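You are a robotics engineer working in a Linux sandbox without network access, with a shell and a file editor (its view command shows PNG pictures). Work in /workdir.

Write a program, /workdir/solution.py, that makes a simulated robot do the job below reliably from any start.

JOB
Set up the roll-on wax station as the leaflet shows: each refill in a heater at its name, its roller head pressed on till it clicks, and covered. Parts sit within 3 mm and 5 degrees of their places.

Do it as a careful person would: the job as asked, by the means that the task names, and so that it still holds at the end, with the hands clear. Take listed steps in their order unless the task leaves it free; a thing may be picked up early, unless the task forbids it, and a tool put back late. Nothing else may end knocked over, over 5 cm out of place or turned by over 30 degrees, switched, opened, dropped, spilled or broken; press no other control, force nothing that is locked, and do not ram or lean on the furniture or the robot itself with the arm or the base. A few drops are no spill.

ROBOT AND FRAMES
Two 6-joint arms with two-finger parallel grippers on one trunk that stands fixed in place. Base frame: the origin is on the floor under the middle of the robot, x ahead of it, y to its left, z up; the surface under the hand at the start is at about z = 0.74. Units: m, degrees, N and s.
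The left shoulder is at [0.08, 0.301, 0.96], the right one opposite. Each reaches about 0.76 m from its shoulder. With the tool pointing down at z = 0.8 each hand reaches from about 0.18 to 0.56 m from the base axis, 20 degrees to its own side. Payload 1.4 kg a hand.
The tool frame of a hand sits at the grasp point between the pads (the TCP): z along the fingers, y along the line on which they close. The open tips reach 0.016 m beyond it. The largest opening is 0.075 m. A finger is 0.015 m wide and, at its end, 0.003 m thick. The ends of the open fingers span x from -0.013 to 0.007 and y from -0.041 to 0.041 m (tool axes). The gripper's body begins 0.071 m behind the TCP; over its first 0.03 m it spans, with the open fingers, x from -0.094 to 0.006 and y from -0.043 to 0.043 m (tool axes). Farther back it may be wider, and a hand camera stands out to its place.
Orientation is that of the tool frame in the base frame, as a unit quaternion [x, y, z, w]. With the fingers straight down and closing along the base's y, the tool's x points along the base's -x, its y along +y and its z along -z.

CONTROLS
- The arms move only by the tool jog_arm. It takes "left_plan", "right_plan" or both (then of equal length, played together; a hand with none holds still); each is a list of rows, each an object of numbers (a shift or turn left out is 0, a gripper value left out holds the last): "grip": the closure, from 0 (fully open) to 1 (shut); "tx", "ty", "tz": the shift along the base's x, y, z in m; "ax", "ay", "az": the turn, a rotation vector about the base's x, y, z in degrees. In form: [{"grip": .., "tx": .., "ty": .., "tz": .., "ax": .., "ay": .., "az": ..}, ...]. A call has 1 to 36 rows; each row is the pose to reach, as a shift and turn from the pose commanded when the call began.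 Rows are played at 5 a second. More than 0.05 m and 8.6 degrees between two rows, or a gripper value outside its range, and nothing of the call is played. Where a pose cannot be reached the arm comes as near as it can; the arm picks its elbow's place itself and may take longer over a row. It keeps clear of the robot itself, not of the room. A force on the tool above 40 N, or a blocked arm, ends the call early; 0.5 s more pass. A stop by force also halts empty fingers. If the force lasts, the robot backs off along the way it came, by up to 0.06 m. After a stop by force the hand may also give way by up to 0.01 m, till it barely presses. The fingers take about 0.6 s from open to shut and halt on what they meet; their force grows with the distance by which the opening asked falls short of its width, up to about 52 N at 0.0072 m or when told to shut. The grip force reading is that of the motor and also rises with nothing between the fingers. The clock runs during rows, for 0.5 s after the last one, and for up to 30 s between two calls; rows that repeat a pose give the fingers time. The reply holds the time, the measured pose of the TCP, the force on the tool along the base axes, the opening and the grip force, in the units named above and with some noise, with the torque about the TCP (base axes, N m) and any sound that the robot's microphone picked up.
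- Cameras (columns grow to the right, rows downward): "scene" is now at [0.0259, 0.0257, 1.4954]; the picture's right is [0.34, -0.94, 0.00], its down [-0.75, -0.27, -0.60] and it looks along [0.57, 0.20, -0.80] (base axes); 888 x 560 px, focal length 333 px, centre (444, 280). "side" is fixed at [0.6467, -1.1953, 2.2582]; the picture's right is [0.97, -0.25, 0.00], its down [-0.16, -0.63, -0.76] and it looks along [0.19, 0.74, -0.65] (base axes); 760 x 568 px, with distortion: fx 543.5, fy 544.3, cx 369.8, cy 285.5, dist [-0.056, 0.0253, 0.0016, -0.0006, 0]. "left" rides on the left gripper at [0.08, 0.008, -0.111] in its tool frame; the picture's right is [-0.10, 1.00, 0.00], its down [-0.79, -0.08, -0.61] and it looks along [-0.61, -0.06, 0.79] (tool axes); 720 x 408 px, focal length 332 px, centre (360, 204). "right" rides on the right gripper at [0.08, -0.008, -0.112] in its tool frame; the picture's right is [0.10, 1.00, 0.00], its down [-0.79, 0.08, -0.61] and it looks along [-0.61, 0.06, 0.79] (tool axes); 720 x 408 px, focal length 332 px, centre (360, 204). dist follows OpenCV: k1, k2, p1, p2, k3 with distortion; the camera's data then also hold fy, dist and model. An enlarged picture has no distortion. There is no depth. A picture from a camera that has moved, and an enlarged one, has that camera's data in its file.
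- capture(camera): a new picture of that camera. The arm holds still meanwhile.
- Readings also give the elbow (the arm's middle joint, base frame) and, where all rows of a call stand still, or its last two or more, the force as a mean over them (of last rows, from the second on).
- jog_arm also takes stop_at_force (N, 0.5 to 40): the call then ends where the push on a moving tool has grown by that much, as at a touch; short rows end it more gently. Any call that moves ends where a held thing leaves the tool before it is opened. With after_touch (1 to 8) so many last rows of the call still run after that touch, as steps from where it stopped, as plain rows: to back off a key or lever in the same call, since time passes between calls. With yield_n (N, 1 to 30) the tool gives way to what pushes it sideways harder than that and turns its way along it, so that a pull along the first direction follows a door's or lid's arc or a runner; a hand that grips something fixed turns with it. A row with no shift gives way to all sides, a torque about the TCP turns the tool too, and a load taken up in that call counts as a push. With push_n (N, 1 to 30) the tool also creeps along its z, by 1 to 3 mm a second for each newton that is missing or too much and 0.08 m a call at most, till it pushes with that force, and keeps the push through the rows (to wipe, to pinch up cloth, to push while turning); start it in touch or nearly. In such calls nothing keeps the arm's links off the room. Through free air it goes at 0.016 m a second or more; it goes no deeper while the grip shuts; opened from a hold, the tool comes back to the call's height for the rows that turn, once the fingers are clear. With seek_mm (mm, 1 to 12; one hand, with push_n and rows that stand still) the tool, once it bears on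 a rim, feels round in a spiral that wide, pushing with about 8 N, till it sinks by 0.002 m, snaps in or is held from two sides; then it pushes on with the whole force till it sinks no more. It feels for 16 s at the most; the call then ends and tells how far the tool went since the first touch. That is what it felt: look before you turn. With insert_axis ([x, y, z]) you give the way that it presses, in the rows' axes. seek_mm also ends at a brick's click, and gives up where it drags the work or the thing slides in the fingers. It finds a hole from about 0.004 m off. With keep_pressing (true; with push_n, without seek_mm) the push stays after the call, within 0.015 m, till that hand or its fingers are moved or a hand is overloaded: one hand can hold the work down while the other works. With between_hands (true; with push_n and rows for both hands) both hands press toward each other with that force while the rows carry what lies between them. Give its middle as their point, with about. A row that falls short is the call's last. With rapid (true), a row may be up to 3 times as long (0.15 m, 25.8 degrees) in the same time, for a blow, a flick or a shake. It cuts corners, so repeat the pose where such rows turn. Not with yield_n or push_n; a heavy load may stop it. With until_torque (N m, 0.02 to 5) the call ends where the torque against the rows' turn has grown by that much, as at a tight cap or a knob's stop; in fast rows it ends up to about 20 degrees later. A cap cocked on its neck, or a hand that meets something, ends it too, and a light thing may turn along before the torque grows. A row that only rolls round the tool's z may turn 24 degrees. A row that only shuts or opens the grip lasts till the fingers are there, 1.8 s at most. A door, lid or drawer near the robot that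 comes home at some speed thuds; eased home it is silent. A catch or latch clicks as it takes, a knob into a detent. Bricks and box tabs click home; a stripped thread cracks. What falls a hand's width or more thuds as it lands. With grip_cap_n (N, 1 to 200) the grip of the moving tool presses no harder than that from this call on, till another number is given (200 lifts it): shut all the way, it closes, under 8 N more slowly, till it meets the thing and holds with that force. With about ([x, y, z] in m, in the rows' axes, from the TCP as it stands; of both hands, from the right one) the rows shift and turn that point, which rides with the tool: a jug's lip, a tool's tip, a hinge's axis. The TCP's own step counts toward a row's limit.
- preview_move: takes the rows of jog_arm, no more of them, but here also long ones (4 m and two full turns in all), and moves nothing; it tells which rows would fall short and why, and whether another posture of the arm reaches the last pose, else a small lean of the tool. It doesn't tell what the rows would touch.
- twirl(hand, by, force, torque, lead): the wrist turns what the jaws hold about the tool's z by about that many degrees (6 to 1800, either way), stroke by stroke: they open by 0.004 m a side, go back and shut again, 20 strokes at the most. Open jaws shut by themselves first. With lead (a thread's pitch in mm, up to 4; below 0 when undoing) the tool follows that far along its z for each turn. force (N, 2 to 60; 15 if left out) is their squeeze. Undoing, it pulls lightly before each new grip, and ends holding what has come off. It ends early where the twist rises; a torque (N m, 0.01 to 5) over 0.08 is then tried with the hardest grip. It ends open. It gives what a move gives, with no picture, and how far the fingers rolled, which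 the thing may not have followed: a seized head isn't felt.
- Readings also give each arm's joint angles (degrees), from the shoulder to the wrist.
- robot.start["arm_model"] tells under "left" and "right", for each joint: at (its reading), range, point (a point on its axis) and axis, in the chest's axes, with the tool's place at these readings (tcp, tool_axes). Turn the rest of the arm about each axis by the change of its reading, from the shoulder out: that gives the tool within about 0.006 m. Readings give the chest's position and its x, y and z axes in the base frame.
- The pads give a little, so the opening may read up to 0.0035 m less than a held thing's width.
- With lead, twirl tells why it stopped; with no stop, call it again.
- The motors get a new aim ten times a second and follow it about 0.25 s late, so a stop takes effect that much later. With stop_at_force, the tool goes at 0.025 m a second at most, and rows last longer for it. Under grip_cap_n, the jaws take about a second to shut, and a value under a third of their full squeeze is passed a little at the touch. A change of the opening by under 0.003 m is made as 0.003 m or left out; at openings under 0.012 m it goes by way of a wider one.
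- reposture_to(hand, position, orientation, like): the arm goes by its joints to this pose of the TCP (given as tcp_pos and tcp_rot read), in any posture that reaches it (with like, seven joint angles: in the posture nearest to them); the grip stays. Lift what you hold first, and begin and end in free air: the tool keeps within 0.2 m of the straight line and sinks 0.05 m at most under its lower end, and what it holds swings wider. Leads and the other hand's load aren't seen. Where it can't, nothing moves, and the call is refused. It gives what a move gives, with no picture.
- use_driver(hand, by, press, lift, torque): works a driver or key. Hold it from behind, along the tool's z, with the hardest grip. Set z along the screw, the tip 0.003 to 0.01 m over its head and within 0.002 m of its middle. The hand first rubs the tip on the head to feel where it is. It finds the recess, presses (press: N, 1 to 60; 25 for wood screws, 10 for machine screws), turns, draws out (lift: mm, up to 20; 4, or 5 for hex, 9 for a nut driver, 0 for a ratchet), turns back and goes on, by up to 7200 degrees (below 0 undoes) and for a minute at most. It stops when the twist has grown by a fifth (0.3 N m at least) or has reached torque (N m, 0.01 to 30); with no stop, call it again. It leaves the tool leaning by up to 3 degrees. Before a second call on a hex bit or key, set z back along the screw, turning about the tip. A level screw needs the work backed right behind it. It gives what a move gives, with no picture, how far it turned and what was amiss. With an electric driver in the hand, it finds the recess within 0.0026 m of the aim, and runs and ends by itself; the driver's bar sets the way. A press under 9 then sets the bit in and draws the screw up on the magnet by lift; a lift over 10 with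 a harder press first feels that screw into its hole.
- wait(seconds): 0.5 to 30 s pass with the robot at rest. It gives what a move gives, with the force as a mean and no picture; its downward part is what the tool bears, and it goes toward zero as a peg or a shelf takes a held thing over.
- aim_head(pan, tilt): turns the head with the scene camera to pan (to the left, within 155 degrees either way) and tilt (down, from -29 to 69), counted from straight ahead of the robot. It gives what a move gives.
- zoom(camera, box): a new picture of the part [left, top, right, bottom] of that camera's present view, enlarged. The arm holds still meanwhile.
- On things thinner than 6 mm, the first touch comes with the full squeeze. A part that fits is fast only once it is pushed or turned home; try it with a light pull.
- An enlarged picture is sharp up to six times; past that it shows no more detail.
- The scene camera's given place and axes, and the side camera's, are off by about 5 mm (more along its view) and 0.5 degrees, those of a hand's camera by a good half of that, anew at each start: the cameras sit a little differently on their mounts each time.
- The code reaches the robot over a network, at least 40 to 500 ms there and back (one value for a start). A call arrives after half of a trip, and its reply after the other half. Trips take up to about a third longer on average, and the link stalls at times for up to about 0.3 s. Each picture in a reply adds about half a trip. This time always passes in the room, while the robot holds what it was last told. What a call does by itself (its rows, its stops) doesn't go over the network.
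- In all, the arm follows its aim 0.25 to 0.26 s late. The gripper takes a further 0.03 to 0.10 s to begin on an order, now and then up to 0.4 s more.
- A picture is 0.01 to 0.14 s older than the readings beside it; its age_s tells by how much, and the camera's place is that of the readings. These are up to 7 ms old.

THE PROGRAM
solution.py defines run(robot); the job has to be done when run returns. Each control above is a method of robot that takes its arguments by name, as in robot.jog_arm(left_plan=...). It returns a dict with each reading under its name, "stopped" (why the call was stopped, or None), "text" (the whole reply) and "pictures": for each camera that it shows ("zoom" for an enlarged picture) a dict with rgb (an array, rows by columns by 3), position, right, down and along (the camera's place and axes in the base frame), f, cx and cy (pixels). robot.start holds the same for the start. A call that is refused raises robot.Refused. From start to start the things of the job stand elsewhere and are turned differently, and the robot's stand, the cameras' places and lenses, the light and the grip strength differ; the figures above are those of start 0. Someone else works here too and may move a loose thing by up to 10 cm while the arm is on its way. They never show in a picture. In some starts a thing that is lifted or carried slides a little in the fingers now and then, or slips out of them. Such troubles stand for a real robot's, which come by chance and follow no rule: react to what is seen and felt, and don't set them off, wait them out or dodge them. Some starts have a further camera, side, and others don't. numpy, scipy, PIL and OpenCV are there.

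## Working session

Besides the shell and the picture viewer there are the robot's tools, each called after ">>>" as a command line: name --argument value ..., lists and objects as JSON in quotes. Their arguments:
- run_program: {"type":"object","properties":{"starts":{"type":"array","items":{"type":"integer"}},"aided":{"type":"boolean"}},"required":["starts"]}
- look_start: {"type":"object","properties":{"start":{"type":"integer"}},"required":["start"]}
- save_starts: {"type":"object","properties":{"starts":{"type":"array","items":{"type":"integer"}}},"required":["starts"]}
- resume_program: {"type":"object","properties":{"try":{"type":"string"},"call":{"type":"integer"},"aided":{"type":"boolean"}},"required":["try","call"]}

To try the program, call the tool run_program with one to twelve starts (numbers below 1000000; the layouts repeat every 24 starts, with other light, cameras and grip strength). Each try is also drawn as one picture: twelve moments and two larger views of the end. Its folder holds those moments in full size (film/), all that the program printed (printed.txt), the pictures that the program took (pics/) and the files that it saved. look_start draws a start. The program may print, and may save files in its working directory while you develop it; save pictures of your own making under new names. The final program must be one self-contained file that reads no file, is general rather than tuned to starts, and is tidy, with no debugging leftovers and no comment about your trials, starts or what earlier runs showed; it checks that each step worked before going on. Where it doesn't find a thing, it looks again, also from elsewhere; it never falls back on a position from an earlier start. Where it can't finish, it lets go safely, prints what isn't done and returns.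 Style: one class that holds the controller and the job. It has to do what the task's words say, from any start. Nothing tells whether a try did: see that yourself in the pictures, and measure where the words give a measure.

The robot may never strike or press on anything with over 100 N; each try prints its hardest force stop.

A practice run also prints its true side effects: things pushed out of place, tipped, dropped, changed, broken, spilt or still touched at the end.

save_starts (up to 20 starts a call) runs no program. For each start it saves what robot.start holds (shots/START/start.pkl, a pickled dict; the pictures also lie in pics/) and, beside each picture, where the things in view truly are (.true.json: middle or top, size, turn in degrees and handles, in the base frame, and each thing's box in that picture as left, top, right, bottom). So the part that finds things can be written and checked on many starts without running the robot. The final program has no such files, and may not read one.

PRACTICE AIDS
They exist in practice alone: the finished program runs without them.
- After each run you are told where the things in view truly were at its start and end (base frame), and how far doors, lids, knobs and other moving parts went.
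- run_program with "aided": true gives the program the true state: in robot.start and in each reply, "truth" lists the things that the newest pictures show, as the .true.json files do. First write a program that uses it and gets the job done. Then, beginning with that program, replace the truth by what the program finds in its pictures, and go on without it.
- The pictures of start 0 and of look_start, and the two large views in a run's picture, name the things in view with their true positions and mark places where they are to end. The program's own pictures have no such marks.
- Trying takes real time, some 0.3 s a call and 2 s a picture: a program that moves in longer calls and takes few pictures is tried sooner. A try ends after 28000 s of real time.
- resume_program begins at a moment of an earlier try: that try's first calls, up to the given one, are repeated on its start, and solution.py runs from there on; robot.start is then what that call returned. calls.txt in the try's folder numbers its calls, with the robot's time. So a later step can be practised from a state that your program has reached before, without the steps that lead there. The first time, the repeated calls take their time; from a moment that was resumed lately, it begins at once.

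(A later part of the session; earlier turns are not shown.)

```bash
cd /workdir && cat src/d_picture.py src/e_0class.py src/e_filter.py
```

```text
# Matching the models to pictures. A view is a thing's pose in the camera's frame.

def camera_pose(data):
    left, _, right = np.linalg.svd(np.transpose([data["right"], data["down"], data["along"]]))
    return pose(left @ right, data["position"])


def lens_of(data):
    return Record(focal=data["f"], centre=np.array([data["cx"], data["cy"]]) - 0.5,
                  size=np.array(data["rgb"].shape[1::-1]))


def make_picture(data):
    """A picture with its brightness, redness and yellowness on a logarithmic scale."""
    mix = np.array([[0.3, 1.0, 0.4], [0.5, -1.0, 0.4], [0.2, 0.0, -0.8]], "f4")
    return Record(tone=cv2.GaussianBlur(np.log(data["rgb"].astype("f4") + 25) @ mix, (0, 0), 0.7), **vars(lens_of(data)))


def project(picture, points):
    return picture.focal * points[..., :2] / np.maximum(points[..., 2:], 0.01) + picture.centre


def within(picture, pixels, border=4):
    return ((pixels > border) & (pixels < picture.size - border)).all(-1)


def hidden(planes, eye, points, slack):
    """Which lines of sight pass through the convex hull."""
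    near, far = planes[:, :3] @ eye + planes[:, 3] + slack, points @ planes[:, :3].T + planes[:, 3] + slack
    crossing = near / (near - far + 1e-12)
    enters, leaves = np.where(near > 0, crossing, 0).max(1), np.where(far > 0, crossing, 1).min(1)
    return ~((near > 0) & (far > 0)).any(1) & (enters < leaves)


def own_edges(shape, view):
    """The edge points that would show with nothing else in the way."""
    eye = -view[:3, 3] @ view[:3, :3]
    turned = (unit(eye - shape.points)[:, None] * shape.normals).sum(2)
    index = np.flatnonzero((turned.prod(1) < 0) | (shape.sharp & (turned.min(1) > 0.1)))
    if len(shape.hulls) > 1:
        for planes in shape.hulls:
            index = index[~hidden(planes, eye, shape.points[index], 0.2 * MM)]
    return index


def unblocked(points, blockers):
    """Which points, given in the camera's frame, lie behind none of the (hulls, view) blockers."""
    free = np.ones(len(points), bool)
    for hulls, view in blockers:
        back = inv(view)
        for planes in hulls:
            free &= ~hidden(planes, back[:3, 3], apply(back, points), -0.8 * MM)
    return free


def past_balls(points, centres, radii):
    """Which points, given in the camera's frame, lie behind none of the balls."""
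    nearest = np.clip(points @ centres.T / (points ** 2).sum(1)[:, None], 0, 1)[..., None] * points[:, None]
    return (norm(nearest - centres, axis=2) >= radii).all(1)


def trace(picture, shape, view, index):
    """Edge points in the camera's frame, their pixels and the directions across the edges."""
    points, tangents = apply(view, shape.points[index]), shape.tangents[index] @ view[:3, :3].T
    along = unit(tangents[:, :2] - points[:, :2] / points[:, 2:] * tangents[:, 2:])
    return points, project(picture, points), along[:, ::-1] * [1, -1]


def profiles(picture, pixels, across, reach):
    """Places and strengths of the picture's edges on short lines across the model's edges."""
    steps = np.arange(-reach - 2, reach + 3)
    tone = 0
    for aside in (-1.5, 0, 1.5):
        line = ((pixels + aside * across[:, ::-1] * [1, -1])[:, None] + steps[:, None] * across[:, None]).astype("f4")
        tone = tone + cv2.remap(picture.tone, line, None, cv2.INTER_LINEAR, borderMode=cv2.BORDER_REPLICATE) / 3
    slope = norm(tone[:, 2:] - tone[:, :-2], axis=2)
    before, here, after = slope[:, :-2], slope[:, 1:-1], slope[:, 2:]
    peak = (here > before) & (here >= after) & (here > 0.02)
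    places = steps[2:-2] + peak * 0.5 * (before - after) / np.minimum(before - 2 * here + after, -1e-9)
    return places, peak * here ** 2 / (here ** 2 + 0.06 ** 2) * (0.5 + 0.5 * here / (here + 0.25))


def backing(places, strengths, spot, width):
    """The edges' votes for a spot on each line, and how well they back it."""
    votes = strengths * np.exp(-0.5 * ((places - spot) / width) ** 2)
    return votes, votes.sum(1) / (votes.sum(1) + 0.15)


def match(picture, shape, view, leeway, expected, doubt, in_sight):
    """Fits a shape to the edges, from within leeway of view, with a prior (expected, doubt) on its pose."""
    prior, draws = inv(doubt), np.random.default_rng(0).normal(0, 1.3, (6, 1500))
    grain = max(1, 0.3 * MM * picture.focal / apply(view, shape.middle[None])[0, 2])
    for stage, width in enumerate(grain * np.array([2.5, 2.5, 1.5, 1.0, 0.9])):
        if stage < 3:
            every = own_edges(shape, view)
            points = apply(view, shape.points[every])
            index = every[within(picture, project(picture, points)) & in_sight(points)]
            if len(index) < 20:
                return None
        points, pixels, across = trace(picture, shape, view, index)
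        pull = np.c_[across, -(across * points[:, :2]).sum(1) / points[:, 2]] * picture.focal / points[:, 2:]
        pull = pull @ view[:3, :3]
        slopes = np.c_[pull, np.cross(shape.points[index], pull)]
        if stage == 0:
            trials = np.linalg.cholesky(leeway) @ draws
            moves = slopes @ trials
            if moves.std() > 1.5:
                reach = int(min(3 * moves.std() + 3, 40 * grain))
                merit = cv2.GaussianBlur(profiles(picture, pixels, across, reach)[1], (0, 1), 1 + moves.std() / 8)
                found = np.take_along_axis(merit, np.clip(np.rint(moves).astype(int) + reach, 0, 2 * reach), 1)
                view = view @ twist(trials[:, np.argmax(found.mean(0) * (1 - 0.004 * (draws ** 2).sum(0)))])
            continue
        places, strengths = profiles(picture, pixels, across, int(2.5 * width) + 2)
        worth = min(1, shape.step * picture.focal / points[:, 2].mean() / 5) / width ** 2
        astray, step = untwist(inv(expected) @ view), np.zeros(6)
        for _ in range(3):
            votes, support = backing(places, strengths, (slopes @ step)[:, None], width)
            weighted = slopes.T * support * worth
            information = weighted @ slopes + prior
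            step = np.linalg.solve(information, weighted @ ((votes * places).sum(1) / (votes.sum(1) + 1e-9))
                                   - prior @ astray)
        view = view @ twist(step)
    astray, around = untwist(inv(expected) @ view), profiles(picture, pixels[::2], across[::2], int(8 * width))
    fit = Record(view=view, doubt=inv(information), support=support.mean() / shape.clarity, merit=(support - 0.45).sum(),
                 shown=len(index) / len(every), surprise=np.sqrt(astray @ prior @ astray), astray=astray,
                 contrast=support.mean() - np.mean([backing(*around, side * 5 * width, width)[1] for side in (1, -1)]))
    fit.pixels, fit.each = pixels, support  #D
    return fit


def silhouette(picture, shape, view):
    """The mask of the pixels that a thing covers."""
    mask = np.zeros(picture.size[::-1], "u1")
    corners = apply(view, shape.corners)
    if corners[:, 2].min() > 0.01:
        outline = cv2.convexHull(np.rint(np.clip(project(picture, corners), -5000, 5000) * 8).astype("i4"))
        cv2.fillConvexPoly(mask, outline, 1, shift=3)
    return mask


def colour_map(picture, colour):
    """How well each pixel fits a colour. White things are grey and brighter than what lies around them."""
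    tone = cv2.GaussianBlur(picture.tone, (0, 0), 1) - picture.neutral
    light, hue = tone[..., 0], tone[..., 1:]
    if colour is None:
        span = int(picture.focal * 0.2)
        around = cv2.morphologyEx(light, cv2.MORPH_OPEN, np.ones((span, span), "u1"))
        return np.clip(np.maximum(light - 0.1, light - around - 0.12) / 0.15, 0, 1) * (norm(hue, axis=2) < 0.055)
    colour = np.array(colour, "f4")
    nearest = np.clip(hue @ colour / (colour @ colour), 0.8, 1.2)[..., None] * colour
    return np.exp(-0.5 * (norm(hue - nearest, axis=2) / (0.012 + 0.16 * norm(colour))) ** 2) * (light > -1.2)


def edge_maps(tone):
    """For eight directions, how clearly an edge runs across each near every pixel."""
    along_x, along_y = cv2.Sobel(tone, -1, 1, 0) / 4, cv2.Sobel(tone, -1, 0, 1) / 4
    xx, yy, xy = (cv2.GaussianBlur(product.sum(2), (0, 0), 0.6)
                  for product in (along_x ** 2, along_y ** 2, along_x * along_y))
    maps = [np.maximum((xx - yy) * np.cos(angle) + 2 * xy * np.sin(angle), 0) / (xx + yy + 0.12 ** 2)
            for angle in np.arange(8) * np.pi / 4]
    return np.array([cv2.GaussianBlur(layer.astype("f4") ** 2, (0, 0), 0.9) for layer in maps])


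def distinct(found, shape):
    """The best eight of these (score, pose) pairs that differ from each other."""
    best = []
    for _, place in sorted(found, key=lambda entry: -entry[0]):
        if len(best) < 8 and all(norm(apply(place, shape.corners) - apply(other, shape.corners), axis=1).max()
                                 > 0.35 * norm(shape.half[:2]) for other in best):
            best.append(place)
    return best


def scan(picture, camera, shape, colour, bounds):
    """The best places within the bounds for a large thing, by its upper edges and its colour."""
    coarse = Record(focal=picture.focal / 4, centre=(picture.centre - 1.5) / 4, size=picture.size // 4)
    tone, colour, clear = (cv2.resize(layer.astype("f4"), tuple(coarse.size), interpolation=cv2.INTER_AREA)
                           for layer in (picture.tone, colour, picture.open))
    maps = np.concatenate([edge_maps(tone * 1.5) - 0.1, [colour - 0.6]]) * (clear > 0.99)
    maps[:, [0, -1]] = maps[:, :, [0, -1]] = 0
    upper = np.flatnonzero(shape.sharp & (shape.normals[..., 2].max(1) > 0.4))
    upper = upper[np.linspace(0, len(upper) - 1, 48).astype(int)]
    points = np.vstack([shape.points[upper], shape.middle + 0.7 * (shape.points[upper[::4]] - shape.middle)])
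    back, grid = inv(camera), np.reshape(np.mgrid[slice(*bounds.x, 0.01), slice(*bounds.y, 0.01), TABLE:1], (3, -1)).T
    grid = grid[within(coarse, project(coarse, apply(back, grid)), -15)]
    found = []
    for lying in turn(2, radians(np.arange(*bounds.yaw, 3))) if len(grid) else ():
        seen = (apply(back, grid)[:, None] + points @ (back @ lying)[:3, :3].T).astype("f4")
        tangents = (shape.tangents[upper] @ (back @ lying)[:3, :3].T).astype("f4")
        along = tangents[:, :2] * seen[:, :48, 2:] - seen[:, :48, :2] * tangents[:, 2:]
        layer = np.rint(np.arctan2(-along[..., 0], along[..., 1]) * 8 / np.pi).astype(int) % 8
        u, v = np.moveaxis(np.rint(project(coarse, seen)).clip(0, coarse.size - 1).astype(int), -1, 0)
        score = maps[layer, v[:, :48], u[:, :48]].mean(1) + 0.25 * maps[8, v[:, 48:], u[:, 48:]].mean(1)
        found.append((score.max(), pose(place=grid[score.argmax()]) @ lying))
    return distinct(found, shape)


def sweep(picture, camera, shape, colour, seed, floor):
    """The best places for a part that lies on the floor under the seed pixel, over all the ways it can lie."""
    ray = unit(np.r_[seed - picture.centre, picture.focal])
    axes = Rotation.align_vectors([ray], [UP])[0].as_matrix()
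    eye, heights = camera @ pose(axes), -apply(shape.lying, shape.corners - shape.middle)[..., 2].min(1)
    if eye[2, 2] > -0.2:
        return []
    depths = (floor + heights - eye[2, 3]) / eye[2, 2]
    focal, reach, half = 27 * depths.min() / norm(shape.half), 18, 64
    close = Record(focal=focal, centre=np.full(2, half - 0.5), size=np.full(2, 2 * half))
    lenses = [np.c_[np.eye(3, 2) * f, np.r_[c, 1]] for f, c in ((picture.focal, picture.centre),
                                                                (3 * focal, np.full(2, 3 * half - 0.5)))]
    layers = cv2.warpPerspective(np.dstack([picture.tone, colour]), lenses[1] @ axes.T @ inv(lenses[0]),
                                 (6 * half, 6 * half), borderMode=cv2.BORDER_REPLICATE)
    layers = cv2.resize(layers, (2 * half, 2 * half), interpolation=cv2.INTER_AREA)
    maps = np.concatenate([edge_maps(layers[..., :3]), layers[None, ..., 3]])
    windows = np.lib.stride_tricks.sliding_window_view(maps, (2 * reach + 1,) * 2, (1, 2))
    found = []
    for lying, depth in zip(shape.lying, depths):
        view = shift(0, 0, depth) @ pose(eye[:3, :3].T) @ lying @ pose(place=-shape.middle)
        index = own_edges(shape, view)
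        _, pixels, across = trace(close, shape, view, index[::len(index) // 70 + 1])
        layer = np.rint(np.arctan2(across[:, 1], across[:, 0]) * 8 / np.pi).astype(int) % 8
        rim = project(close, apply(view, shape.skin))
        inner = np.vstack([pixels[::2], rim[::len(rim) // 20 + 1]])
        (u, v), (inner_u, inner_v) = (np.clip(np.rint(spots).astype(int) - reach, 0, 2 * (half - reach) - 1).T
                                      for spots in (pixels, half + 0.72 * (inner - half)))
        score = windows[layer, v, u].mean(0) * (0.1 + windows[8, inner_v, inner_u].mean(0))
        down, right = np.unravel_index(score.argmax(), score.shape)
        sight = eye[:3, :3] @ [right - reach, down - reach, focal]
        middle = eye[:3, 3] + sight * depth * eye[2, 2] / sight[2]
        found.append((score.max(), pose(place=middle) @ lying @ pose(place=-shape.middle)))
    return distinct(found, shape)


def gaps_to(boxes, centres, radii=0):
    """For each row of balls, the least gap to each of the boxes."""
    gaps = np.ones((len(centres), len(boxes)))
    low, high = centres.min((0, 1)), centres.max((0, 1))
    for column, (frame, half) in enumerate(boxes):
        if norm(frame[:3, 3] - np.clip(frame[:3, 3], low, high)) < norm(half) + 0.1:
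            beyond = abs((centres - frame[:3, 3]) @ frame[:3, :3]) - half
            outside = np.sqrt((np.maximum(beyond, 0) ** 2).sum(-1))
            gaps[:, column] = (outside + np.minimum(beyond.max(-1), 0) - radii).min(-1)
    return gaps


class Setback(Exception):
    """A step went otherwise than planned, and has to be looked at anew."""


class WaxStation:
    """Controller and job."""

    def __init__(self, robot):
        self.robot = robot
        self.covariance = np.zeros((0, 0))
        self.things, self.spare, self.stacks, self.seats = [], [], ([], [], []), {}
        self.searching, self.clicked = True, False
        self.arms = [self.new_arm("left", 1), self.new_arm("right", -1)]

    def new_arm(self, name, side):
        start, base = self.robot.start, shift(0.06, 0.3 * side, 0.96)
        tool, data = self.read_tool(name, start), start["pictures"][name]
        joints = inverse(inv(base) @ tool)[0]
        rest = shift(0.24, 0.14 * side, 0.08) @ turn(2, radians(-27 * side)) @ turn(1, radians(-45)) @ DOWN
        arm = Record(key=object(), name=name, side=side, base=base, joints=joints, command=joints.copy(),
                     rest=inverse(rest)[0], error=ARM_ERROR.copy(), slots=self.new_slots(np.diag(ARM_DOUBT ** 2)),
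                     opening=start[f"{name}_gripper_width"], load=None, mount=inv(tool) @ camera_pose(data), greys=[],
                     lens=lens_of(data))
        arm.camera = self.new_node(arm, arm.mount, spread(np.array([2, 2, 3]), 0.25))
        return arm

    # What is where

    def new_node(self, parent, local, doubt, **fields):
        """A frame that hangs on an arm, on another node or (None) on the table, with its place in the filter."""
        return Record(key=object(), parent=parent, local=local, slots=self.new_slots(doubt), **fields)

    def new_slots(self, doubt):
        first = len(self.covariance)
        self.covariance = np.pad(self.covariance, (0, len(doubt)))
        self.covariance[first:, first:] = doubt
        return np.arange(first, first + len(doubt))

    def other(self, arm):
        return self.arms[arm is self.arms[0]]

    @staticmethod
    def true_tool(arm, joints, lag=0, error=None):
        error = arm.error if error is None else error
        return arm.base @ twist(error[..., -6:]) @ forward(joints + deviation(joints, lag, error))

    def where(self, node):
        if node is None:
            return np.eye(4)
        if node in self.arms:
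            return self.true_tool(node, node.joints, node.command - node.joints)
        return self.where(node.parent) @ node.local

    def sensitivity(self, node):
        """How the node's pose, in its own axes, changes with the filter's state."""
        slopes = np.zeros((6, len(self.covariance)))
        if node in self.arms:
            nudged = self.true_tool(node, node.joints, node.command - node.joints,
                                    node.error + 1e-5 * np.eye(len(node.error)))
            slopes[:, node.slots] = untwist(inv(self.where(node)) @ nudged).T / 1e-5
        elif node is not None:
            slopes = adjoint(inv(node.local)) @ self.sensitivity(node.parent)
            slopes[:, node.slots] += np.eye(6)
        return slopes

    def relative(self, node, reference):
        """The node's pose seen from the reference, and its sensitivity."""
        view = inv(self.where(reference)) @ self.where(node)
        return view, self.sensitivity(node) - adjoint(inv(view)) @ self.sensitivity(reference)

    def absorb(self, node, reference, view, doubt, noise):
        """Takes in that the node, give or take the noise, has this pose and doubt seen from the reference."""
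        expected, slopes = self.relative(node, reference)
        shared = self.covariance @ slopes.T
        weight = inv(slopes @ shared + noise)
        wanted = view @ twist(-noise @ weight @ untwist(inv(expected) @ view))
        gain = shared @ inv(slopes @ shared + 1e-14 * np.eye(6))
        for _ in range(2):
            change = gain @ untwist(inv(self.where(node)) @ self.where(reference) @ wanted)
            for arm in self.arms:
                arm.error += change[arm.slots]
            for each in self.things + [arm.camera for arm in self.arms]:
                each.local = each.local @ twist(change[each.slots])
        self.covariance -= shared @ (weight - weight @ doubt @ weight) @ shared.T
        self.covariance = (self.covariance + self.covariance.T) / 2

    def assume(self, node, reference, view, noise):
        """Takes in a measured or known pose of the node."""
        expected, slopes = self.relative(node, reference)
        prior = slopes @ self.covariance @ slopes.T + 1e-14 * np.eye(6)
        doubt = inv(inv(prior) + inv(noise))
        self.absorb(node, reference, expected @ twist(doubt @ inv(noise) @ untwist(inv(expected) @ view)), doubt,
                    1e-14 * np.eye(6))

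    def put(self, thing, parent, local):
        """Forgets what was known of the thing's place, and gives it a new one."""
        thing.parent, thing.local = parent, local
        self.covariance[thing.slots] = self.covariance[:, thing.slots] = 0

    def wobble(self, thing, reference, length, angle):
        """The covariance of a thing that may be off by these mm and degrees along the reference's axes."""
        axes = adjoint(pose((inv(self.where(thing)) @ self.where(reference))[:3, :3], thing.shape.middle))
        return axes @ spread(np.array(length), np.array(angle)) @ axes.T

    def loosen(self, thing, doubt):
        self.covariance[np.ix_(thing.slots, thing.slots)] += doubt
```

```bash
cd /workdir && cat src/e_seeing.py
```

```text
    # Seeing

    def photograph(self, arm, thing=None):
        """A picture from the hand's camera, enlarged around the thing if one is given."""
        if thing is None:
            data = self.robot.capture(camera=arm.name)["pictures"][arm.name]
        else:
            middle = apply(inv(self.where(arm.camera)) @ self.where(thing), thing.shape.middle[None])[0]
            half = arm.lens.size / 2 * np.clip((norm(thing.shape.half) + 0.03) / middle[2] * 2, 0.2, 1)
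            centre = np.clip(project(arm.lens, middle), half, arm.lens.size - half)
            frame = np.r_[centre - half, centre + half].round().astype(int).tolist()
            data = self.robot.zoom(camera=arm.name, box=frame)["pictures"]["zoom"]
        self.take_reading(arm, camera_pose(data) @ inv(arm.mount))
        picture = make_picture(data)
        if len(arm.greys) < 3 and thing is None:
            lit = picture.tone[picture.tone[..., 0] > 4.6][::97]
            arm.greys.append(lit[norm(lit[:, 1:] - np.median(lit[:, 1:], 0), axis=1) < 0.1])
        picture.arm, picture.neutral = arm, np.median(np.vstack(arm.greys), 0)
        picture.seen = []
        return picture

    def sight_test(self, arm, thing, view):
        """A test of which points around a thing with this view are hidden neither by other things nor by the arms."""
        back, second = inv(self.where(arm.camera)), self.other(arm)
        blockers = [(finger_model(round(each.opening, 3)).screens, back @ self.where(each)) for each in self.arms]
        middle = apply(view, thing.shape.middle[None])[0]
        for other in self.things:
            if other is not thing and other.kind != "board" and not other.lost:
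                place = back @ self.where(other)
                theirs = apply(place, other.shape.middle[None])[0]
                sight = np.clip(theirs @ middle / (middle @ middle), 0, 1) * middle
                if norm(theirs - sight) < norm(thing.shape.half) + norm(other.shape.half):
                    blockers.append((other.shape.hulls, place))
        centres, radii = self.balls(second, second.joints, second.opening)
        centres, radii = apply(back, centres[radii > 0]), radii[radii > 0]
        return lambda points: unblocked(points, blockers) & past_balls(points, centres, radii)

    def fit(self, picture, thing, slack=0, leeway=None):
        """Matches the thing where it is expected, give or take the slack."""
        view, slopes = self.relative(thing, picture.arm.camera)
        if apply(view, thing.shape.corners)[:, 2].min() < 0.02:
            return None
        share = thing.shape.roughness * MM / norm(thing.shape.half)
        sight = view[:3, 3] @ view[:3, :3] + thing.shape.middle
        noise = self.wobble(thing, thing, thing.shape.roughness, np.degrees(1.3 * share))
        noise[:3, :3] += np.outer(sight, sight) * share ** 2
        if thing.parent is picture.arm and not np.any(slack):
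            noise += self.wobble(thing, thing.parent, 0.1, (0.1, np.degrees(10 * share), 0.1))
        doubt = slopes @ self.covariance @ slopes.T + noise + slack
        fit = match(picture, thing.shape, view, doubt if leeway is None else leeway, view, doubt,
                    self.sight_test(picture.arm, thing, view))
        if fit:
            fit.noise, fit.slack = noise, slack
        return fit

    def accept(self, picture, thing, fit):
        self.loosen(thing, fit.slack)
        self.absorb(thing, picture.arm.camera, fit.view, fit.doubt, fit.noise)
        picture.seen.append(thing)
        thing.lost = False

    def slack(self, thing):
        """How far a thing may have been nudged, or may have slid in the fingers."""
        if thing.parent in self.arms:
            return self.wobble(thing, thing.parent, (7, 0.5, 7), (1, 12, 1))
        if thing.kind in FITTINGS:
            return self.wobble(thing, None, (6, 6, 1), (0.1, 0.1, 3))
        return self.wobble(thing, None, *((2, 3) if thing.parent else (4, (4, 4, 6))))

    def track(self, picture):
        """Updates all known things from the picture, and marks those that are not where they were."""
        for thing in sorted(self.things, key=lambda each: -norm(each.shape.half)):
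            held, fit = thing.parent in self.arms, thing.kind != "leaflet" and self.fit(picture, thing)
            if not fit or fit.shown < 0.25:
                continue
            if held:
                wider = self.fit(picture, thing, self.slack(thing))
                if wider and wider.support > max(0.6, fit.support - 0.02) and self.has_slid(thing, wider):
                    fit = wider
            elif fit.shown > 0.4 and (fit.support < 0.85 or fit.surprise > 4):
                wider = self.fit(picture, thing, self.slack(thing))
                if wider and wider.support > max(0.75, fit.support + 0.08 * (fit.surprise < 4.5) - 0.02):
                    fit = wider
            if fit.support > (0.6 if held else 0.72) and fit.surprise < 5:
                self.accept(picture, thing, fit)
            elif fit.shown > 0.5 and fit.support < 0.5:
                thing.lost = True
        return picture

    @staticmethod
    def has_slid(thing, fit):
        moved = apply(twist(fit.astray), thing.shape.middle[None]) - thing.shape.middle
        return norm(moved) > 2 * MM or norm(fit.astray[3:]) * norm(thing.shape.half) > 2.8 * MM

    def identify(self, picture, thing, places, colour):
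        """The best match for the thing among these places and their lookalikes. The thing is put there."""
        shape, before, fits = thing.shape, thing.local, []
        loose = ((40, 40, 0.3), (0.05, 0.05, 30)) if thing.kind in FITTINGS else ((30, 30, 6), (9, 9, 20))

        def attempt(place):
            self.put(thing, None, place)
            fit = self.fit(picture, thing, self.wobble(thing, None, *loose),
                           self.wobble(thing, None, min(55 * norm(shape.half) + 1, 8), 3))
            if fit and fit.surprise < 5:
                covered, fit.start = silhouette(picture, shape, fit.view) > 0, place
                if colour[covered].sum() > 0.15 * covered.sum() * fit.shown:
                    fits.append(fit)

        for place in places:
            attempt(place)
        if fits:
            found = self.where(picture.arm.camera) @ max(fits, key=lambda fit: fit.merit).view
            for lookalike in shape.lookalikes:
                attempt(found @ lookalike)
        best = max(fits, key=lambda fit: fit.merit * (1 + 0.1 * (fit.start[2, 2] > 0.9)), default=None)
        self.put(thing, None, best.start if best else before)
        return best

    def open_ground(self, picture, kind):
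        """Marks the pixels where a thing of this kind may show: in the work area, and not behind something known."""
        camera = self.where(picture.arm.camera)
        pixels = np.moveaxis(np.mgrid[:picture.size[1]:4, :picture.size[0]:4][::-1], 0, -1)
        rays = np.dstack([pixels - picture.centre, np.full(pixels.shape[:2], picture.focal)]) / picture.focal
        sights = rays @ camera[:3, :3].T
        ground = camera[:3, 3] + sights * (camera[2, 3] - TABLE - 0.03) / np.maximum(-sights[..., 2:], 0.01)
        free = (abs(ground[..., :2] - [0.5, 0]) < [0.3, 0.7]).all(-1) | (kind in FITTINGS)
        fingers = [(finger_model(round(picture.arm.opening, 3)).screens, inv(picture.arm.camera.local))]
        free &= unblocked(rays.reshape(-1, 3) * 0.3, fingers).reshape(free.shape)
        picture.open = cv2.resize(free.astype("u1"), tuple(picture.size), interpolation=cv2.INTER_NEAREST) > 0
        for thing in self.things:
            beneath = thing.kind == "board" or (thing.kind == "dock" and KINDS[kind][2] and kind != "board")
            if not beneath and not thing.lost:
                picture.open &= silhouette(picture, thing.shape, inv(camera) @ self.where(thing)) == 0

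    def missing(self, kind):
        return KINDS[kind][1] - sum(thing.kind == kind for thing in self.things)

    def discover(self, picture, kinds):
        """Searches the picture for things of these kinds that are not yet known."""
        for kind in filter(self.missing, kinds):
            colour, tried = colour_map(picture, KINDS[kind][2]), np.zeros(picture.size[::-1], "u1")
            for _ in range(8):
                thing = self.spare.pop() if self.spare else self.new_node(None, np.eye(4), spread(1, 1))
                thing.kind, thing.shape, thing.lost, thing.penalty = kind, SHAPES[KINDS[kind][0]], False, np.zeros((2, 1))
                self.open_ground(picture, kind)
                if kind in FITTINGS:
                    found = more = self.spot_fitting(picture, thing, colour, tried)
                else:
                    found, more = self.spot_part(picture, thing, colour, tried)
                if not found:
                    self.spare.append(thing)
                if not more or not self.missing(kind):
                    break

    def spot_fitting(self, picture, thing, colour, tried):
        camera = self.where(picture.arm.camera)
        for other in self.find(thing.kind):
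            tried |= silhouette(picture, other.shape, inv(camera) @ self.where(other)) * (other is not thing)
        colour = colour * picture.open * (tried == 0)
        places = scan(picture, camera, thing.shape, colour, FITTINGS[thing.kind])
        return self.adopt(picture, thing, self.identify(picture, thing, places, colour))

    def spot_part(self, picture, thing, colour, tried):
        """Tries the likeliest patch of colour, then an enlarged picture of it. Tells: found, and worth going on."""
        arm, camera = picture.arm, self.where(picture.arm.camera)
        size = picture.focal * norm(thing.shape.half) / (camera[2, 3] - TABLE) * 0.8
        scale = max(1, size / 10)
        patch, around, left = (cv2.resize(layer.astype("f4"), None, fx=1 / scale, fy=1 / scale,
                                          interpolation=cv2.INTER_AREA)
                               for layer in (colour * picture.open, colour, picture.open & (tried == 0)))
        mass = left * (cv2.GaussianBlur(patch, (0, 0), 0.4 * size / scale, borderType=cv2.BORDER_CONSTANT)
                       - 0.6 * cv2.GaussianBlur(around, (0, 0), 1.2 * size / scale))
        if mass.max() < 0.15:
            return False, False
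        seed = (np.array(np.unravel_index(mass.argmax(), mass.shape)[::-1]) + 0.5) * scale
        cv2.circle(tried, seed.astype(int).tolist(), int(0.9 * size), 1, -1)
        fit = self.identify(picture, thing, self.places_under(picture, thing, colour, seed), colour * picture.open)
        if not fit or fit.support < 0.7 or fit.shown < 0.55:
            return False, True
        shot = self.photograph(arm, thing)
        self.open_ground(shot, thing.kind)
        colour = colour_map(shot, KINDS[thing.kind][2])
        seed = project(shot, apply(fit.view, thing.shape.middle[None]))[0]
        places = [camera @ fit.view] + self.places_under(shot, thing, colour, seed)
        return self.adopt(shot, thing, self.identify(shot, thing, places, colour * shot.open)), True

    def places_under(self, picture, thing, colour, seed):
        """Where a part under the seed pixel may lie: on the table, or on the dock if that is behind it."""
        camera, floors = self.where(picture.arm.camera), [TABLE + 0.004]
        for dock in self.find("dock"):
            covered = silhouette(picture, dock.shape, inv(camera) @ dock.local)
            if covered[tuple(seed.clip(0, picture.size - 1).astype(int)[::-1])]:
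                floors.append(TABLE + 2 * dock.shape.half[2])
        return [place for floor in floors
                for place in sweep(picture, camera, thing.shape, colour * picture.open, seed, floor)]

    def adopt(self, picture, thing, fit):
        """Takes a match for a thing if it is good enough and leaves the room of the others to them."""
        if not fit:
            return False
        middle = apply(self.where(picture.arm.camera) @ fit.view, thing.shape.middle[None])[None]
        others = [(self.where(other) @ frame, half) for other in self.things for frame, half in other.shape.boxes
                  if (other.kind == "board") == (thing.kind == "board") and not other.lost]
        least = FITTINGS.get(thing.kind, Record(support=0.78, shown=0.7))
        self.note("adopt?", thing.kind, np.round(middle[0, 0] * 100), "%.2f %.2f c%.2f up%.1f" % (fit.support, fit.shown, fit.contrast, thing.local[2, 2]))  #D
        if (fit.support < least.support or fit.shown < least.shown - 0.4 * thing.lost
                or (fit.contrast < 0.33 and thing.kind not in FITTINGS) or (gaps_to(others, middle) < 0.005).any()):
            return False
        if thing not in self.things:
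            self.things.append(thing)
        self.accept(picture, thing, fit)
        return True

    def forget(self, thing):
        self.things.remove(thing)
        self.spare.append(thing)

    def find(self, kind):
        return [thing for thing in self.things if thing.kind == kind]

    def look(self, arm, kinds):
        """Follows the known things in a new picture, drops those that have gone, and looks for these kinds."""
        picture = self.track(self.photograph(arm))
        for thing in list(self.things):
            if thing.lost and thing.parent is None and thing.kind != "dock":
                self.forget(thing)
        self.discover(picture, kinds)

    def calibrate_mount(self, arm):
        """Finds where the camera sits on the hand, from the fingertips in its first picture."""
        fingers = self.new_node(arm, np.eye(4), spread(0.6, 0.05), shape=finger_model(round(arm.opening, 3)))
        view, slopes = self.relative(fingers, arm.camera)
        doubt = slopes @ self.covariance @ slopes.T + spread(0.1, 0.01)
        data = self.robot.start["pictures"][arm.name]
        fit = match(make_picture(data), fingers.shape, view, doubt, view, doubt, lambda points: True)
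        if fit and fit.support > 0.8:
            self.absorb(fingers, arm.camera, fit.view, fit.doubt, spread(0.1, 0.01))

    def dock_views(self, arm, point):
        """Pictures of the place where the dock is looked for, each from somewhere else."""
        earlier = []
        self.park(self.other(arm))
        for step in ((-3, 0), (0, 0), (3, 0), (0, -8), (0, 8), (-3, 0), (0, -16), (0, 16), (0, 0)):
            if self.aim(arm, np.r_[point[:2] + np.array(step) / 100, TABLE], 0.45, earlier):
                yield self.photograph(arm)
        raise Setback("the dock is not to be seen")

    def meet_dock(self, arm):
        """Looks for the dock afresh. Both arms' first sight of it sets their readings right."""
        known = self.find("dock")
        for picture in self.dock_views(arm, known[0].local[:2, 3] if known else np.array([0.5, 0])):
            others, self.things = self.things, []
            self.discover(picture, ["dock"])
            found, self.things = self.things, others + self.things
            if found:
                if known:
                    self.assume(found[0], known[0], np.eye(4), spread(0.05, 0.02))
                    self.forget(found[0])
                return self.track(picture)

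    def follow_dock(self, dock):
        """Finds a dock that has been moved, with all that stands in it."""
        before, riders = dock.local, [part for stack in self.stacks for part in stack]
        for picture in self.dock_views(self.arms[int(before[1, 3] < 0)], before[:2, 3]):
            for part in riders:
                part.lost = True
            self.open_ground(picture, "dock")
            for part in riders:
                part.lost = False
            if self.spot_fitting(picture, dock, colour_map(picture, None), np.zeros(picture.size[::-1], "u1")):
                return self.track(picture)
            dock.local = before

    def survey(self):
        """Looks over the table until everything is found."""
        for arm in self.arms:
            self.calibrate_mount(arm)
            self.park(arm)
        for arm in self.arms:
            self.discover(self.meet_dock(arm), FITTINGS)
            earlier = []
            if self.missing("leaflet") and self.aim(arm, (0.76, self.find("dock")[0].local[1, 3], 0.82), 0.62, earlier):
                self.look(arm, FITTINGS)
            for point, reach in (((0.5, 0.3 * arm.side, TABLE), 0.42), ((0.42, 0.3 * arm.side, TABLE), 0.36)):
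                if self.aim(arm, point, reach, earlier):
                    self.look(arm, KINDS)
            self.park(arm)
        self.search([kind for kind in KINDS if kind != "leaflet"])

    def search(self, kinds, near=None):
        """Looks from ever new places until these things are found, first around a point if one is given."""
        points = [(0.4, 0.2), (0.58, 0.3), (0.4, 0.42), (0.55, 0.12), (0.4, -0.2), (0.55, -0.35), (0.38, -0.42),
                  (0.38, 0), (0.62, -0.1), (0.6, 0.48), (0.45, -0.55)]
        if near is None:
            family = [self.where(thing)[:2, 3] for thing in self.things if thing.parent is None
                      and any(self.missing(kind) and kind.split()[-1] in thing.kind for kind in kinds)]
            near = np.mean(family or [(0.5, 0)], 0)
        earlier, self.searching = [], True
        for point in [near[:2]] * 2 + sorted(points, key=lambda point: norm(point - near[:2])) * 2:
            if not any(map(self.missing, kinds)):
                break
            arm = self.arms[int(point[1] < -0.02)]
            self.park(self.other(arm))
            if any(self.aim(arm, (*point, TABLE + 0.02), reach, earlier) for reach in (0.34, 0.42)):
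                self.look(arm, KINDS)
        self.searching = False
```

```bash
cd /workdir && cat src/f_motion.py src/g_plan.py
```

```text
    # Moving

    def call(self, control, **arguments):
        """Uses a control and takes in its readings."""
        try:
            reply = getattr(self.robot, control)(**arguments)
        except self.robot.Refused as refusal:
            raise Setback(f"the robot refused: {refusal}") from refusal
        self.clicked |= any(sound in str(reply.get("heard")) for sound in ("snap", "click"))
        for arm in self.arms:
            if f"{arm.name}_tcp_pos" in reply:
                self.take_reading(arm, self.read_tool(arm.name, reply))
                arm.opening = reply[f"{arm.name}_gripper_width"]
        return reply

    @staticmethod
    def read_tool(hand, reply):
        return pose(Rotation.from_quat(reply[f"{hand}_tcp_rot"]).as_matrix(), reply[f"{hand}_tcp_pos"])

    def take_reading(self, arm, tool):
        joints = inverse(inv(arm.base) @ tool)[0]
        kept = np.exp(-abs(joints - arm.joints).max() / radians(15))
        slots = arm.slots[REMAINDER]
        arm.error[REMAINDER] *= kept
        self.covariance[slots] *= kept
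        self.covariance[:, slots] *= kept
        self.covariance[slots, slots] += (1 - kept ** 2) * ARM_DOUBT[REMAINDER] ** 2
        arm.joints = joints

    def solve(self, arm, tool):
        """The readings at which the true tool has that pose, and their distance from the limits."""
        joints, margin = inverse(inv(arm.base @ twist(arm.error[-6:])) @ tool)
        joints = joints - deviation(joints, 0, arm.error)
        return joints, np.minimum(margin, np.minimum(joints - LOWEST, HIGHEST - joints).min(-1))

    def play(self, arm, commands, opening=None, **options):
        """Plays joint commands as rows, with more rows where the steps would be too long; then sets the opening."""
        path = np.vstack([arm.command, commands])
        while True:
            steps = offset(forward(path[1:]), forward(path[:-1]))
            long = np.flatnonzero((norm(steps[:, :3], axis=1) > 0.048) | (norm(steps[:, 3:], axis=1) > radians(8.3)))
            if not len(long):
                break
            path = np.insert(path, long + 1, (path[long] + path[long + 1]) / 2, 0)
        for first in range(1, len(path), 35):
            batch = path[first:first + 35]
            rows = [dict(zip(("tx", "ty", "tz", "ax", "ay", "az"), np.r_[row[:3], np.degrees(row[3:])].tolist()))
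                    for row in offset(forward(batch), forward(arm.command))]
            if opening is not None and first + 35 >= len(path):
                rows.append(dict(rows[-1], grip=float(np.clip(1 - opening / OPENING, 0, 1))))
            reply = self.call("jog_arm", **{f"{arm.name}_plan": rows}, **options)
            self.played(arm, path[first - 1:first + 35], reply)  #D
            arm.command = arm.joints.copy() if reply["stopped"] else batch[-1]
            if arm.load and ("left the tool" in (reply["stopped"] or "") or arm.opening < arm.held_width - 0.006):
                part = self.unload(arm)
                part.lost = True
                raise Setback(f"the {part.kind} has slipped from the fingers")
            if reply["stopped"]:
                raise Setback(f"the {arm.name} arm was {reply['stopped']}")
        return reply

    def unload(self, arm):
        """Takes what the hand held to stay where it is."""
        part, arm.load = arm.load, None
        self.detach(part)
        return part

    def detach(self, part):
        self.put(part, None, self.where(part))
        self.loosen(part, self.wobble(part, None, 3, 3))

    def follow(self, arm, path, start=None, **options):
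        """Leads the joints along a path, each with the head start that its friction takes."""
        lead, commands = np.clip((arm.command - arm.joints) / FRICTION, -1, 1), []
        last = arm.joints if start is None else start
        for joints in path:
            lead = np.clip(lead + (joints - last) / radians(0.1), -1, 1)
            commands.append(joints + lead * FRICTION)
            last = joints
        return self.play(arm, commands, **options)

    def balls(self, arm, joints, opening):
        """Centres and radii of balls that cover the arm and its hand."""
        links = frames(joints + deviation(joints, 0, arm.error))
        base, hand = arm.base @ twist(arm.error[-6:]), hand_balls(round(opening, 3))
        centres, radii = arm_balls(links)
        return apply(base, np.concatenate([apply(links[-1], hand[:, :3]), centres], -2)), np.r_[hand[:, 3], radii]

    def floors(self):
        """The table and the boards, as boxes: (pose of the middle, half the size)."""
        return [TABLE_TOP] + [(board.local @ frame, half) for board in self.find("board")
                              for frame, half in board.shape.boxes]

    def obstacles(self, without=()):
        """Everything else to keep clear of, as boxes."""
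        boxes = ROOM + [UNSEEN_PARTS] * self.searching + [UNSEEN_LEAFLET] * self.missing("leaflet")
        for thing in self.things:
            if thing not in without and thing.parent not in self.arms and thing.kind != "board":
                place = self.where(thing)
                boxes = boxes + [(place @ frame, half) for frame, half in thing.shape.boxes]
        return boxes

    def clearance(self, arm, joints, opening, boxes, planned=False):
        """For each of these postures, now or as planned for later, the gaps to the floors, the arms and each box."""
        centres, radii = self.balls(arm, joints, opening)
        floors = self.floors()
        gaps = gaps_to(floors + boxes, centres, radii)
        if arm.load and not planned:
            skins = apply(self.true_tool(arm, joints) @ arm.load.local, arm.load.shape.skin)
            gaps = np.minimum(gaps, gaps_to(floors + boxes, skins))
        camera = centres[:, len(hand_balls(0)) - 1, None]
        own = (norm(camera - centres[:, -12:-3], axis=-1) - radii[-12:-3]).min(1) - 0.02
        other = self.other(arm)
        theirs, their_radii = self.balls(other, other.rest if planned else other.joints, other.opening)
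        near = norm(centres[:, radii > 0.012, None] - theirs[their_radii > 0.012], axis=-1)
        near = (near - their_radii[their_radii > 0.012]).min((1, 2)) - 0.08
        return np.c_[gaps[:, :len(floors)].min(1), own, near, gaps[:, len(floors):]]

    def route(self, arm, goal):
        """A free path of the joints to the goal, raised at its ends where need be, or None."""
        boxes, ends = self.obstacles(), np.array([arm.joints, goal])
        gaps = self.clearance(arm, ends, arm.opening, boxes)
        lifted = ends
        for height in (0.02, 0.04, 0.06):
            joints, margin = inverse(shift(0, 0, height) @ forward(ends))
            lifted = np.where(margin[:, None] > 0, joints, lifted)
        raised = [ends, lifted] + [lifted + radians([0, -back, fold, 0, 0, 0])
                                   for back, fold in ((7, 0), (16, 0), (28, 5), (42, 20))]
        best, least = None, 0.02
        for first, second in sorted(np.ndindex(6, 6), key=sum):
            corners = np.array([ends[0], raised[min(first, 1)][0], raised[first][0], raised[second][1],
                                raised[min(second, 1)][1], goal]).clip(LOWEST + 0.01, HIGHEST - 0.01)
            path = np.concatenate([np.linspace(a, b, 12) for a, b in zip(corners, corners[1:])])
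            steps = offset(forward(path[1:]), forward(path[:-1]))
            way = np.r_[0, np.cumsum(np.maximum(norm(steps[:, :3], axis=1), norm(steps[:, 3:], axis=1) * 0.3))]
            share = np.linspace(0, 1, int(way[-1] / 0.03) + 3)[1:]
            share = way[-1] * share - min(way[-1], 0.3) * 0.11 * np.sin(2 * np.pi * share)
            path = np.transpose([np.interp(share, way, column) for column in path.T])
            needed = np.minimum(gaps[0] + 0.1 * share[:, None], gaps[1] + 0.1 * (way[-1] - share[:, None]))
            found = self.clearance(arm, path, arm.opening, boxes)
            short = (np.minimum(needed, 0.03) - 0.005 - found).max()
            if short <= 0:
                return path
            if short < least and (found > np.minimum(gaps.min(0), 0.006) - 2 * MM).all():
                best, least = path, short
        return best

    def travel(self, arm, goal, **options):
        path = self.route(arm, goal)
        if path is None:
            raise Setback(f"the {arm.name} arm finds no free way")
        self.follow(arm, path, **options)

    def park(self, arm):
        if abs(arm.joints - arm.rest).max() > radians(6):
            self.travel(arm, arm.rest)

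    def aim(self, arm, point, reach, earlier, slant=0):
        """Takes the hand's camera to a free place above the point, away from the earlier ones, and adds it to them."""
        around, steep, spin = np.reshape(np.meshgrid(radians(np.arange(0, 360, 20)), radians([12, 24, 36, 48, 58]),
                                                     radians(np.arange(0, 360, 20))), (3, -1))
        cameras = (pose(place=point) @ turn(2, around) @ turn(1, steep) @ shift(0, 0, reach) @ DOWN @ turn(2, spin)
                   @ turn(0, radians(-16)))
        joints, margin = self.solve(arm, cameras @ inv(arm.camera.local))
        cost = abs(steep - radians(slant)) + 0.25 * abs(joints - arm.joints).max(1) + 0.2 * abs(joints[:, 4:]).sum(1)
        for place in earlier:
            cost += 1.5 * np.exp(-(norm(cameras[:, :3, 3] - place, axis=1) / (0.45 * reach)) ** 2)
        usable = np.flatnonzero(margin > radians(4))
        if len(usable):
            usable = usable[self.clearance(arm, joints[usable], arm.opening, self.obstacles()).min(1) > 0.035]
        for choice in usable[np.argsort(cost[usable])][:8]:
            path = self.route(arm, joints[choice])
            if path is not None:
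                self.follow(arm, path, opening=None if arm.load else 0.004)
                earlier.append(self.where(arm.camera)[:3, 3])
                return True
        return False

    def glide(self, arm, tools, step=0.012, **options):
        """Moves the true tool in straight lines through these poses."""
        path, last = [], self.true_tool(arm, arm.joints)
        for tool in tools:
            motion = offset(tool, last)
            count = int(max(norm(motion[:3]), norm(motion[3:]) * 0.2) / step) + 1
            path.append(between(last, tool, np.arange(1, count + 1) / count))
            last = tool
        joints, margin = self.solve(arm, np.concatenate(path))
        if margin.min() < 0:
            raise Setback(f"the {arm.name} arm does not reach")
        return self.follow(arm, joints, **options)

    def lift(self, arm, height):
        """Raises the tool straight up, as far toward that height as the arm reaches."""
        tools = shift(0, 0, np.linspace(0, height, 9)[1:]) @ self.where(arm)
        reached = np.cumprod(self.solve(arm, tools)[1] > 0.01).sum()
        if reached:
            self.glide(arm, [tools[reached - 1]])

    def lift_clear(self, arm):
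        """Raises what the hand holds until it is free of all that it stood in."""
        heights = np.arange(0.05, 0.14, 0.02)
        skins = apply(shift(0, 0, heights) @ self.where(arm.load), arm.load.shape.skin)
        self.lift(arm, heights[np.argmax(gaps_to(self.obstacles(), skins).min(1).clip(None, 0.008))])

    def settle(self, arm, tool, tolerance, point=(0, 0, 0), tries=4):
        """Works off what friction has left of the way, till the point of the tool is within the tolerance."""
        for _ in range(tries):
            miss = apply(tool, np.array([point])) - apply(self.where(arm), np.array([point]))
            if (abs(miss) < np.array(tolerance) * MM).all():
                break
            wanted = self.solve(arm, tool)[0]
            error, lag = wanted - arm.joints, arm.command - arm.joints
            push = np.where(error * lag > 0, np.maximum(abs(lag), FRICTION), FRICTION)
            self.play(arm, [np.where(abs(error) > radians(0.12), wanted + np.sign(error) * push, arm.command)])

    def grip(self, arm, opening, squeeze=200):
        return self.play(arm, [arm.command], opening=opening, grip_cap_n=squeeze)

    # Planning

    def strain(self, arm, tools, opening, boxes):
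        """How awkward each of these tool poses is for want of reach or room; infinite where it cannot be taken."""
        joints, margin = self.solve(arm, tools)
        cost = np.full(len(tools), np.inf)
        lowest = (apply(tools, hand_balls(0)[:, :3])[..., 2] - hand_balls(0)[:, 3]).min(1)
        possible = np.flatnonzero((margin > radians(1.5)) & (lowest > TABLE - 2 * MM))
        for first in range(0, len(possible), 200):
            some = possible[first:first + 200]
            gaps = self.clearance(arm, joints[some], opening, boxes, planned=True)
            gap, reach = gaps[:, 1:].min(1), np.degrees(margin[some])
            value = 0.1 * joints[some, 4] ** 2
            for left, wanted, weight in ((reach, 15, 1), (reach, 5, 4), (gap, 0.02, 1), (gap, 0.006, 4)):
                value += weight * np.maximum(1 - left / wanted, 0) ** 2
            cost[some] = np.where((gap > 0) & (gaps[:, 0] > -2 * MM), value, np.inf)
        return cost

    def rate(self, arm, part, places, lift=0.05, spare=0.014):
        """The cost of each grasp of the part at each of these places, with the fingers opened by the spare."""
        holds, boxes = grasps(part.kind), self.obstacles([part])
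        tools = places[:, None] @ holds.tools
        cost = np.full(tools.shape[:2], np.inf)
        usable = (tools[..., 2, 2] < 0.3) & (abs(tools[..., 2, 1]) < 0.4)
        usable[usable] = self.solve(arm, shift(0, 0, lift) @ tools[usable])[1] > radians(2)
        for width in np.unique(holds.widths):
            some = usable & (holds.widths == width)
            cost[some] = self.strain(arm, tools[some], min(width + spare, OPENING), boxes)
        return cost + 0.4 * np.arccos(-tools[..., 2, 2].clip(-1, 1)) ** 2 + 2 * abs(tools[..., 2, 1])

    def free_spots(self, part):
        """Level places amid the boards and the dock where the part can be set down."""
        others = [thing for thing in self.things if thing is not part and thing.parent is None]
        grid = np.stack(np.meshgrid(np.arange(0.3, 0.6, 0.01), np.arange(-0.5, 0.5, 0.01), [TABLE]), -1).reshape(-1, 3)
        ground = np.vstack([apply(thing.local, thing.shape.corners) for thing in others
                            if thing.kind in ("board", "dock")])
        outline, radius = hull(ground[:, :2]), norm(part.shape.half[:2])
        level = (grid[:, :2] @ outline[:, :2].T + outline[:, 2]).max(1) < -0.01
        for board in self.find("board"):
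            beyond = (abs(apply(inv(board.local), grid)) - board.shape.half)[:, :2].max(1)
            level &= (abs(beyond) > radius + 0.006) & ((beyond > 0) | (grid[:, 0] < board.local[0, 3] - 0.005))
            grid[beyond < 0, 2] += 2 * board.shape.half[2]
        boxes = [(thing.local @ frame, half) for thing in others if thing.kind != "board"
                 for frame, half in thing.shape.boxes]
        grid = grid[level]
        room = gaps_to(boxes, grid[:, None] + 0.01 * UP).min(1)
        merit = np.where(room > radius + 0.02, np.minimum(room, 0.11) - 0.1 * abs(grid[:, 1]), -1)
        spots = []
        while len(spots) < 7 and merit.max(initial=-1) > -1:
            spots.append(grid[merit.argmax()])
            merit[norm(grid - spots[-1], axis=1) < 0.08] = -1
        return spots

    def stagings(self, part):
        """Poses in which the part can be let go on the table, and the index of the pose in which each ends."""
        shape, leans = part.shape, [0]
        if "head" in part.kind:
            leans += [-28, -14, 14, 28]
        ways = [(turn(2, yaw) @ turn(0, radians(lean)), -count) for yaw in radians(np.arange(0, 180, 30))
                for count, lean in enumerate(leans)]
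        if part.parent or self.where(part)[2, 2] < 0.7:
            ways += [(turn(2, yaw) @ turn(0, radians(108 if "head" in part.kind else 90)), 0)
                     for yaw in radians(np.arange(0, 360, 45))]
        places = [pose(place=spot) @ shift(0, 0, -apply(way, shape.corners - shape.middle)[:, 2].min()) @ way
                  @ pose(place=-shape.middle) for spot in self.free_spots(part) for way, _ in ways]
        return np.reshape(places, (-1, 4, 4)), np.arange(len(places)) + np.resize([end for _, end in ways], len(places))

    def first_grasps(self, part):
        """For both arms, the cost of each grasp of the part where it is now."""
        if part.parent is None:
            sunk = -gaps_to(self.floors(), apply(part.local, part.shape.corners)[None]).min()
            place = shift(0, 0, max(sunk, 0)) @ part.local
            return np.array([self.rate(arm, part, place[None])[0] for arm in self.arms]) + part.penalty
        apart = grasp_distances(part.kind, inv(part.local))
        return np.array([np.where((apart == apart.min()) & (arm is part.parent), 0, np.inf) for arm in self.arms])

    def last_grasps(self, part, seat):
        """For both arms, the cost of each grasp with which the part is led in by the best corner and let go."""
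        how, home = handling(part.kind), self.where(seat.parent) @ seat.local
        ways = home @ np.array([entry(part.kind, corner).poses[::7] for corner in CORNERS])
        costs = []
        for arm in self.arms:
            leading = self.rate(arm, part, ways.reshape(-1, 4, 4), 0, 0).reshape(*ways.shape[:2], -1).max(1).min(0)
            ending = self.rate(arm, part, home[None] @ shift(0, 0, how.drop * MM), (how.depth - how.drop + 25) * MM)[0]
            costs.append((leading + ending) / 2)
        holds = grasps(part.kind)
        tilt = np.arccos(-holds.tools[:, 2, 2].clip(-1, 1))
        return costs + 1.2 * tilt ** 2 + 10 * np.maximum(tilt - 1.35, 0) + 0.2 * (holds.widths > holds.widths.min())

    def plan(self, parts, seat):
        """The best next step that brings one of the parts to the seat: straight there, or by way of the table."""
        holds, goal = grasps(seat.kind), self.where(seat.parent) @ seat.local
        finish = self.last_grasps(parts[0], seat) + seat.penalty
        starts = [self.first_grasps(part) for part in parts]
        steps = [self.cheapest(part, start, finish[:, None], goal[None], True) for part, start in zip(parts, starts)]
        detour = 1.5 + 0.7 * seat.detours
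        for part, start in zip(parts, starts):
            if min(step.cost for step in steps) < 1.5 + detour + 2 * (len(steps) > len(parts)):
                break
            places, ends = self.stagings(part)
            if len(places):
                tables = np.array([self.rate(arm, part, places) for arm in self.arms])
                onward = finish
                for _ in range(3):
                    rest = (tables + np.minimum(onward, onward[:, holds.twins])[:, None]).min((0, 2))[ends]
                    rest = rest.clip(None, 40 if part.parent else np.inf)
                    putting = tables + rest[:, None] + detour
                    onward = np.minimum(finish, putting.min(1))
                steps.append(self.cheapest(part, start, putting, places, False))
        step = min(steps, key=lambda each: each.cost)
        if not np.isfinite(step.cost):
            raise Setback(f"no grasp brings the {seat.kind} to its place")
        return step

    def cheapest(self, part, starts, ends, places, final):
        holds = grasps(part.kind)
        total = starts[:, None] + np.array([ends, ends[..., holds.twins]])
        twin, hand, place, grasp = np.unravel_index(total.argmin(), total.shape)
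        return Record(part=part, arm=self.arms[hand], cost=total.min(), grasp=holds.tools[grasp],
                      width=holds.widths[grasp], flip=turn(2, np.pi * twin), place=places[place], final=final)
```

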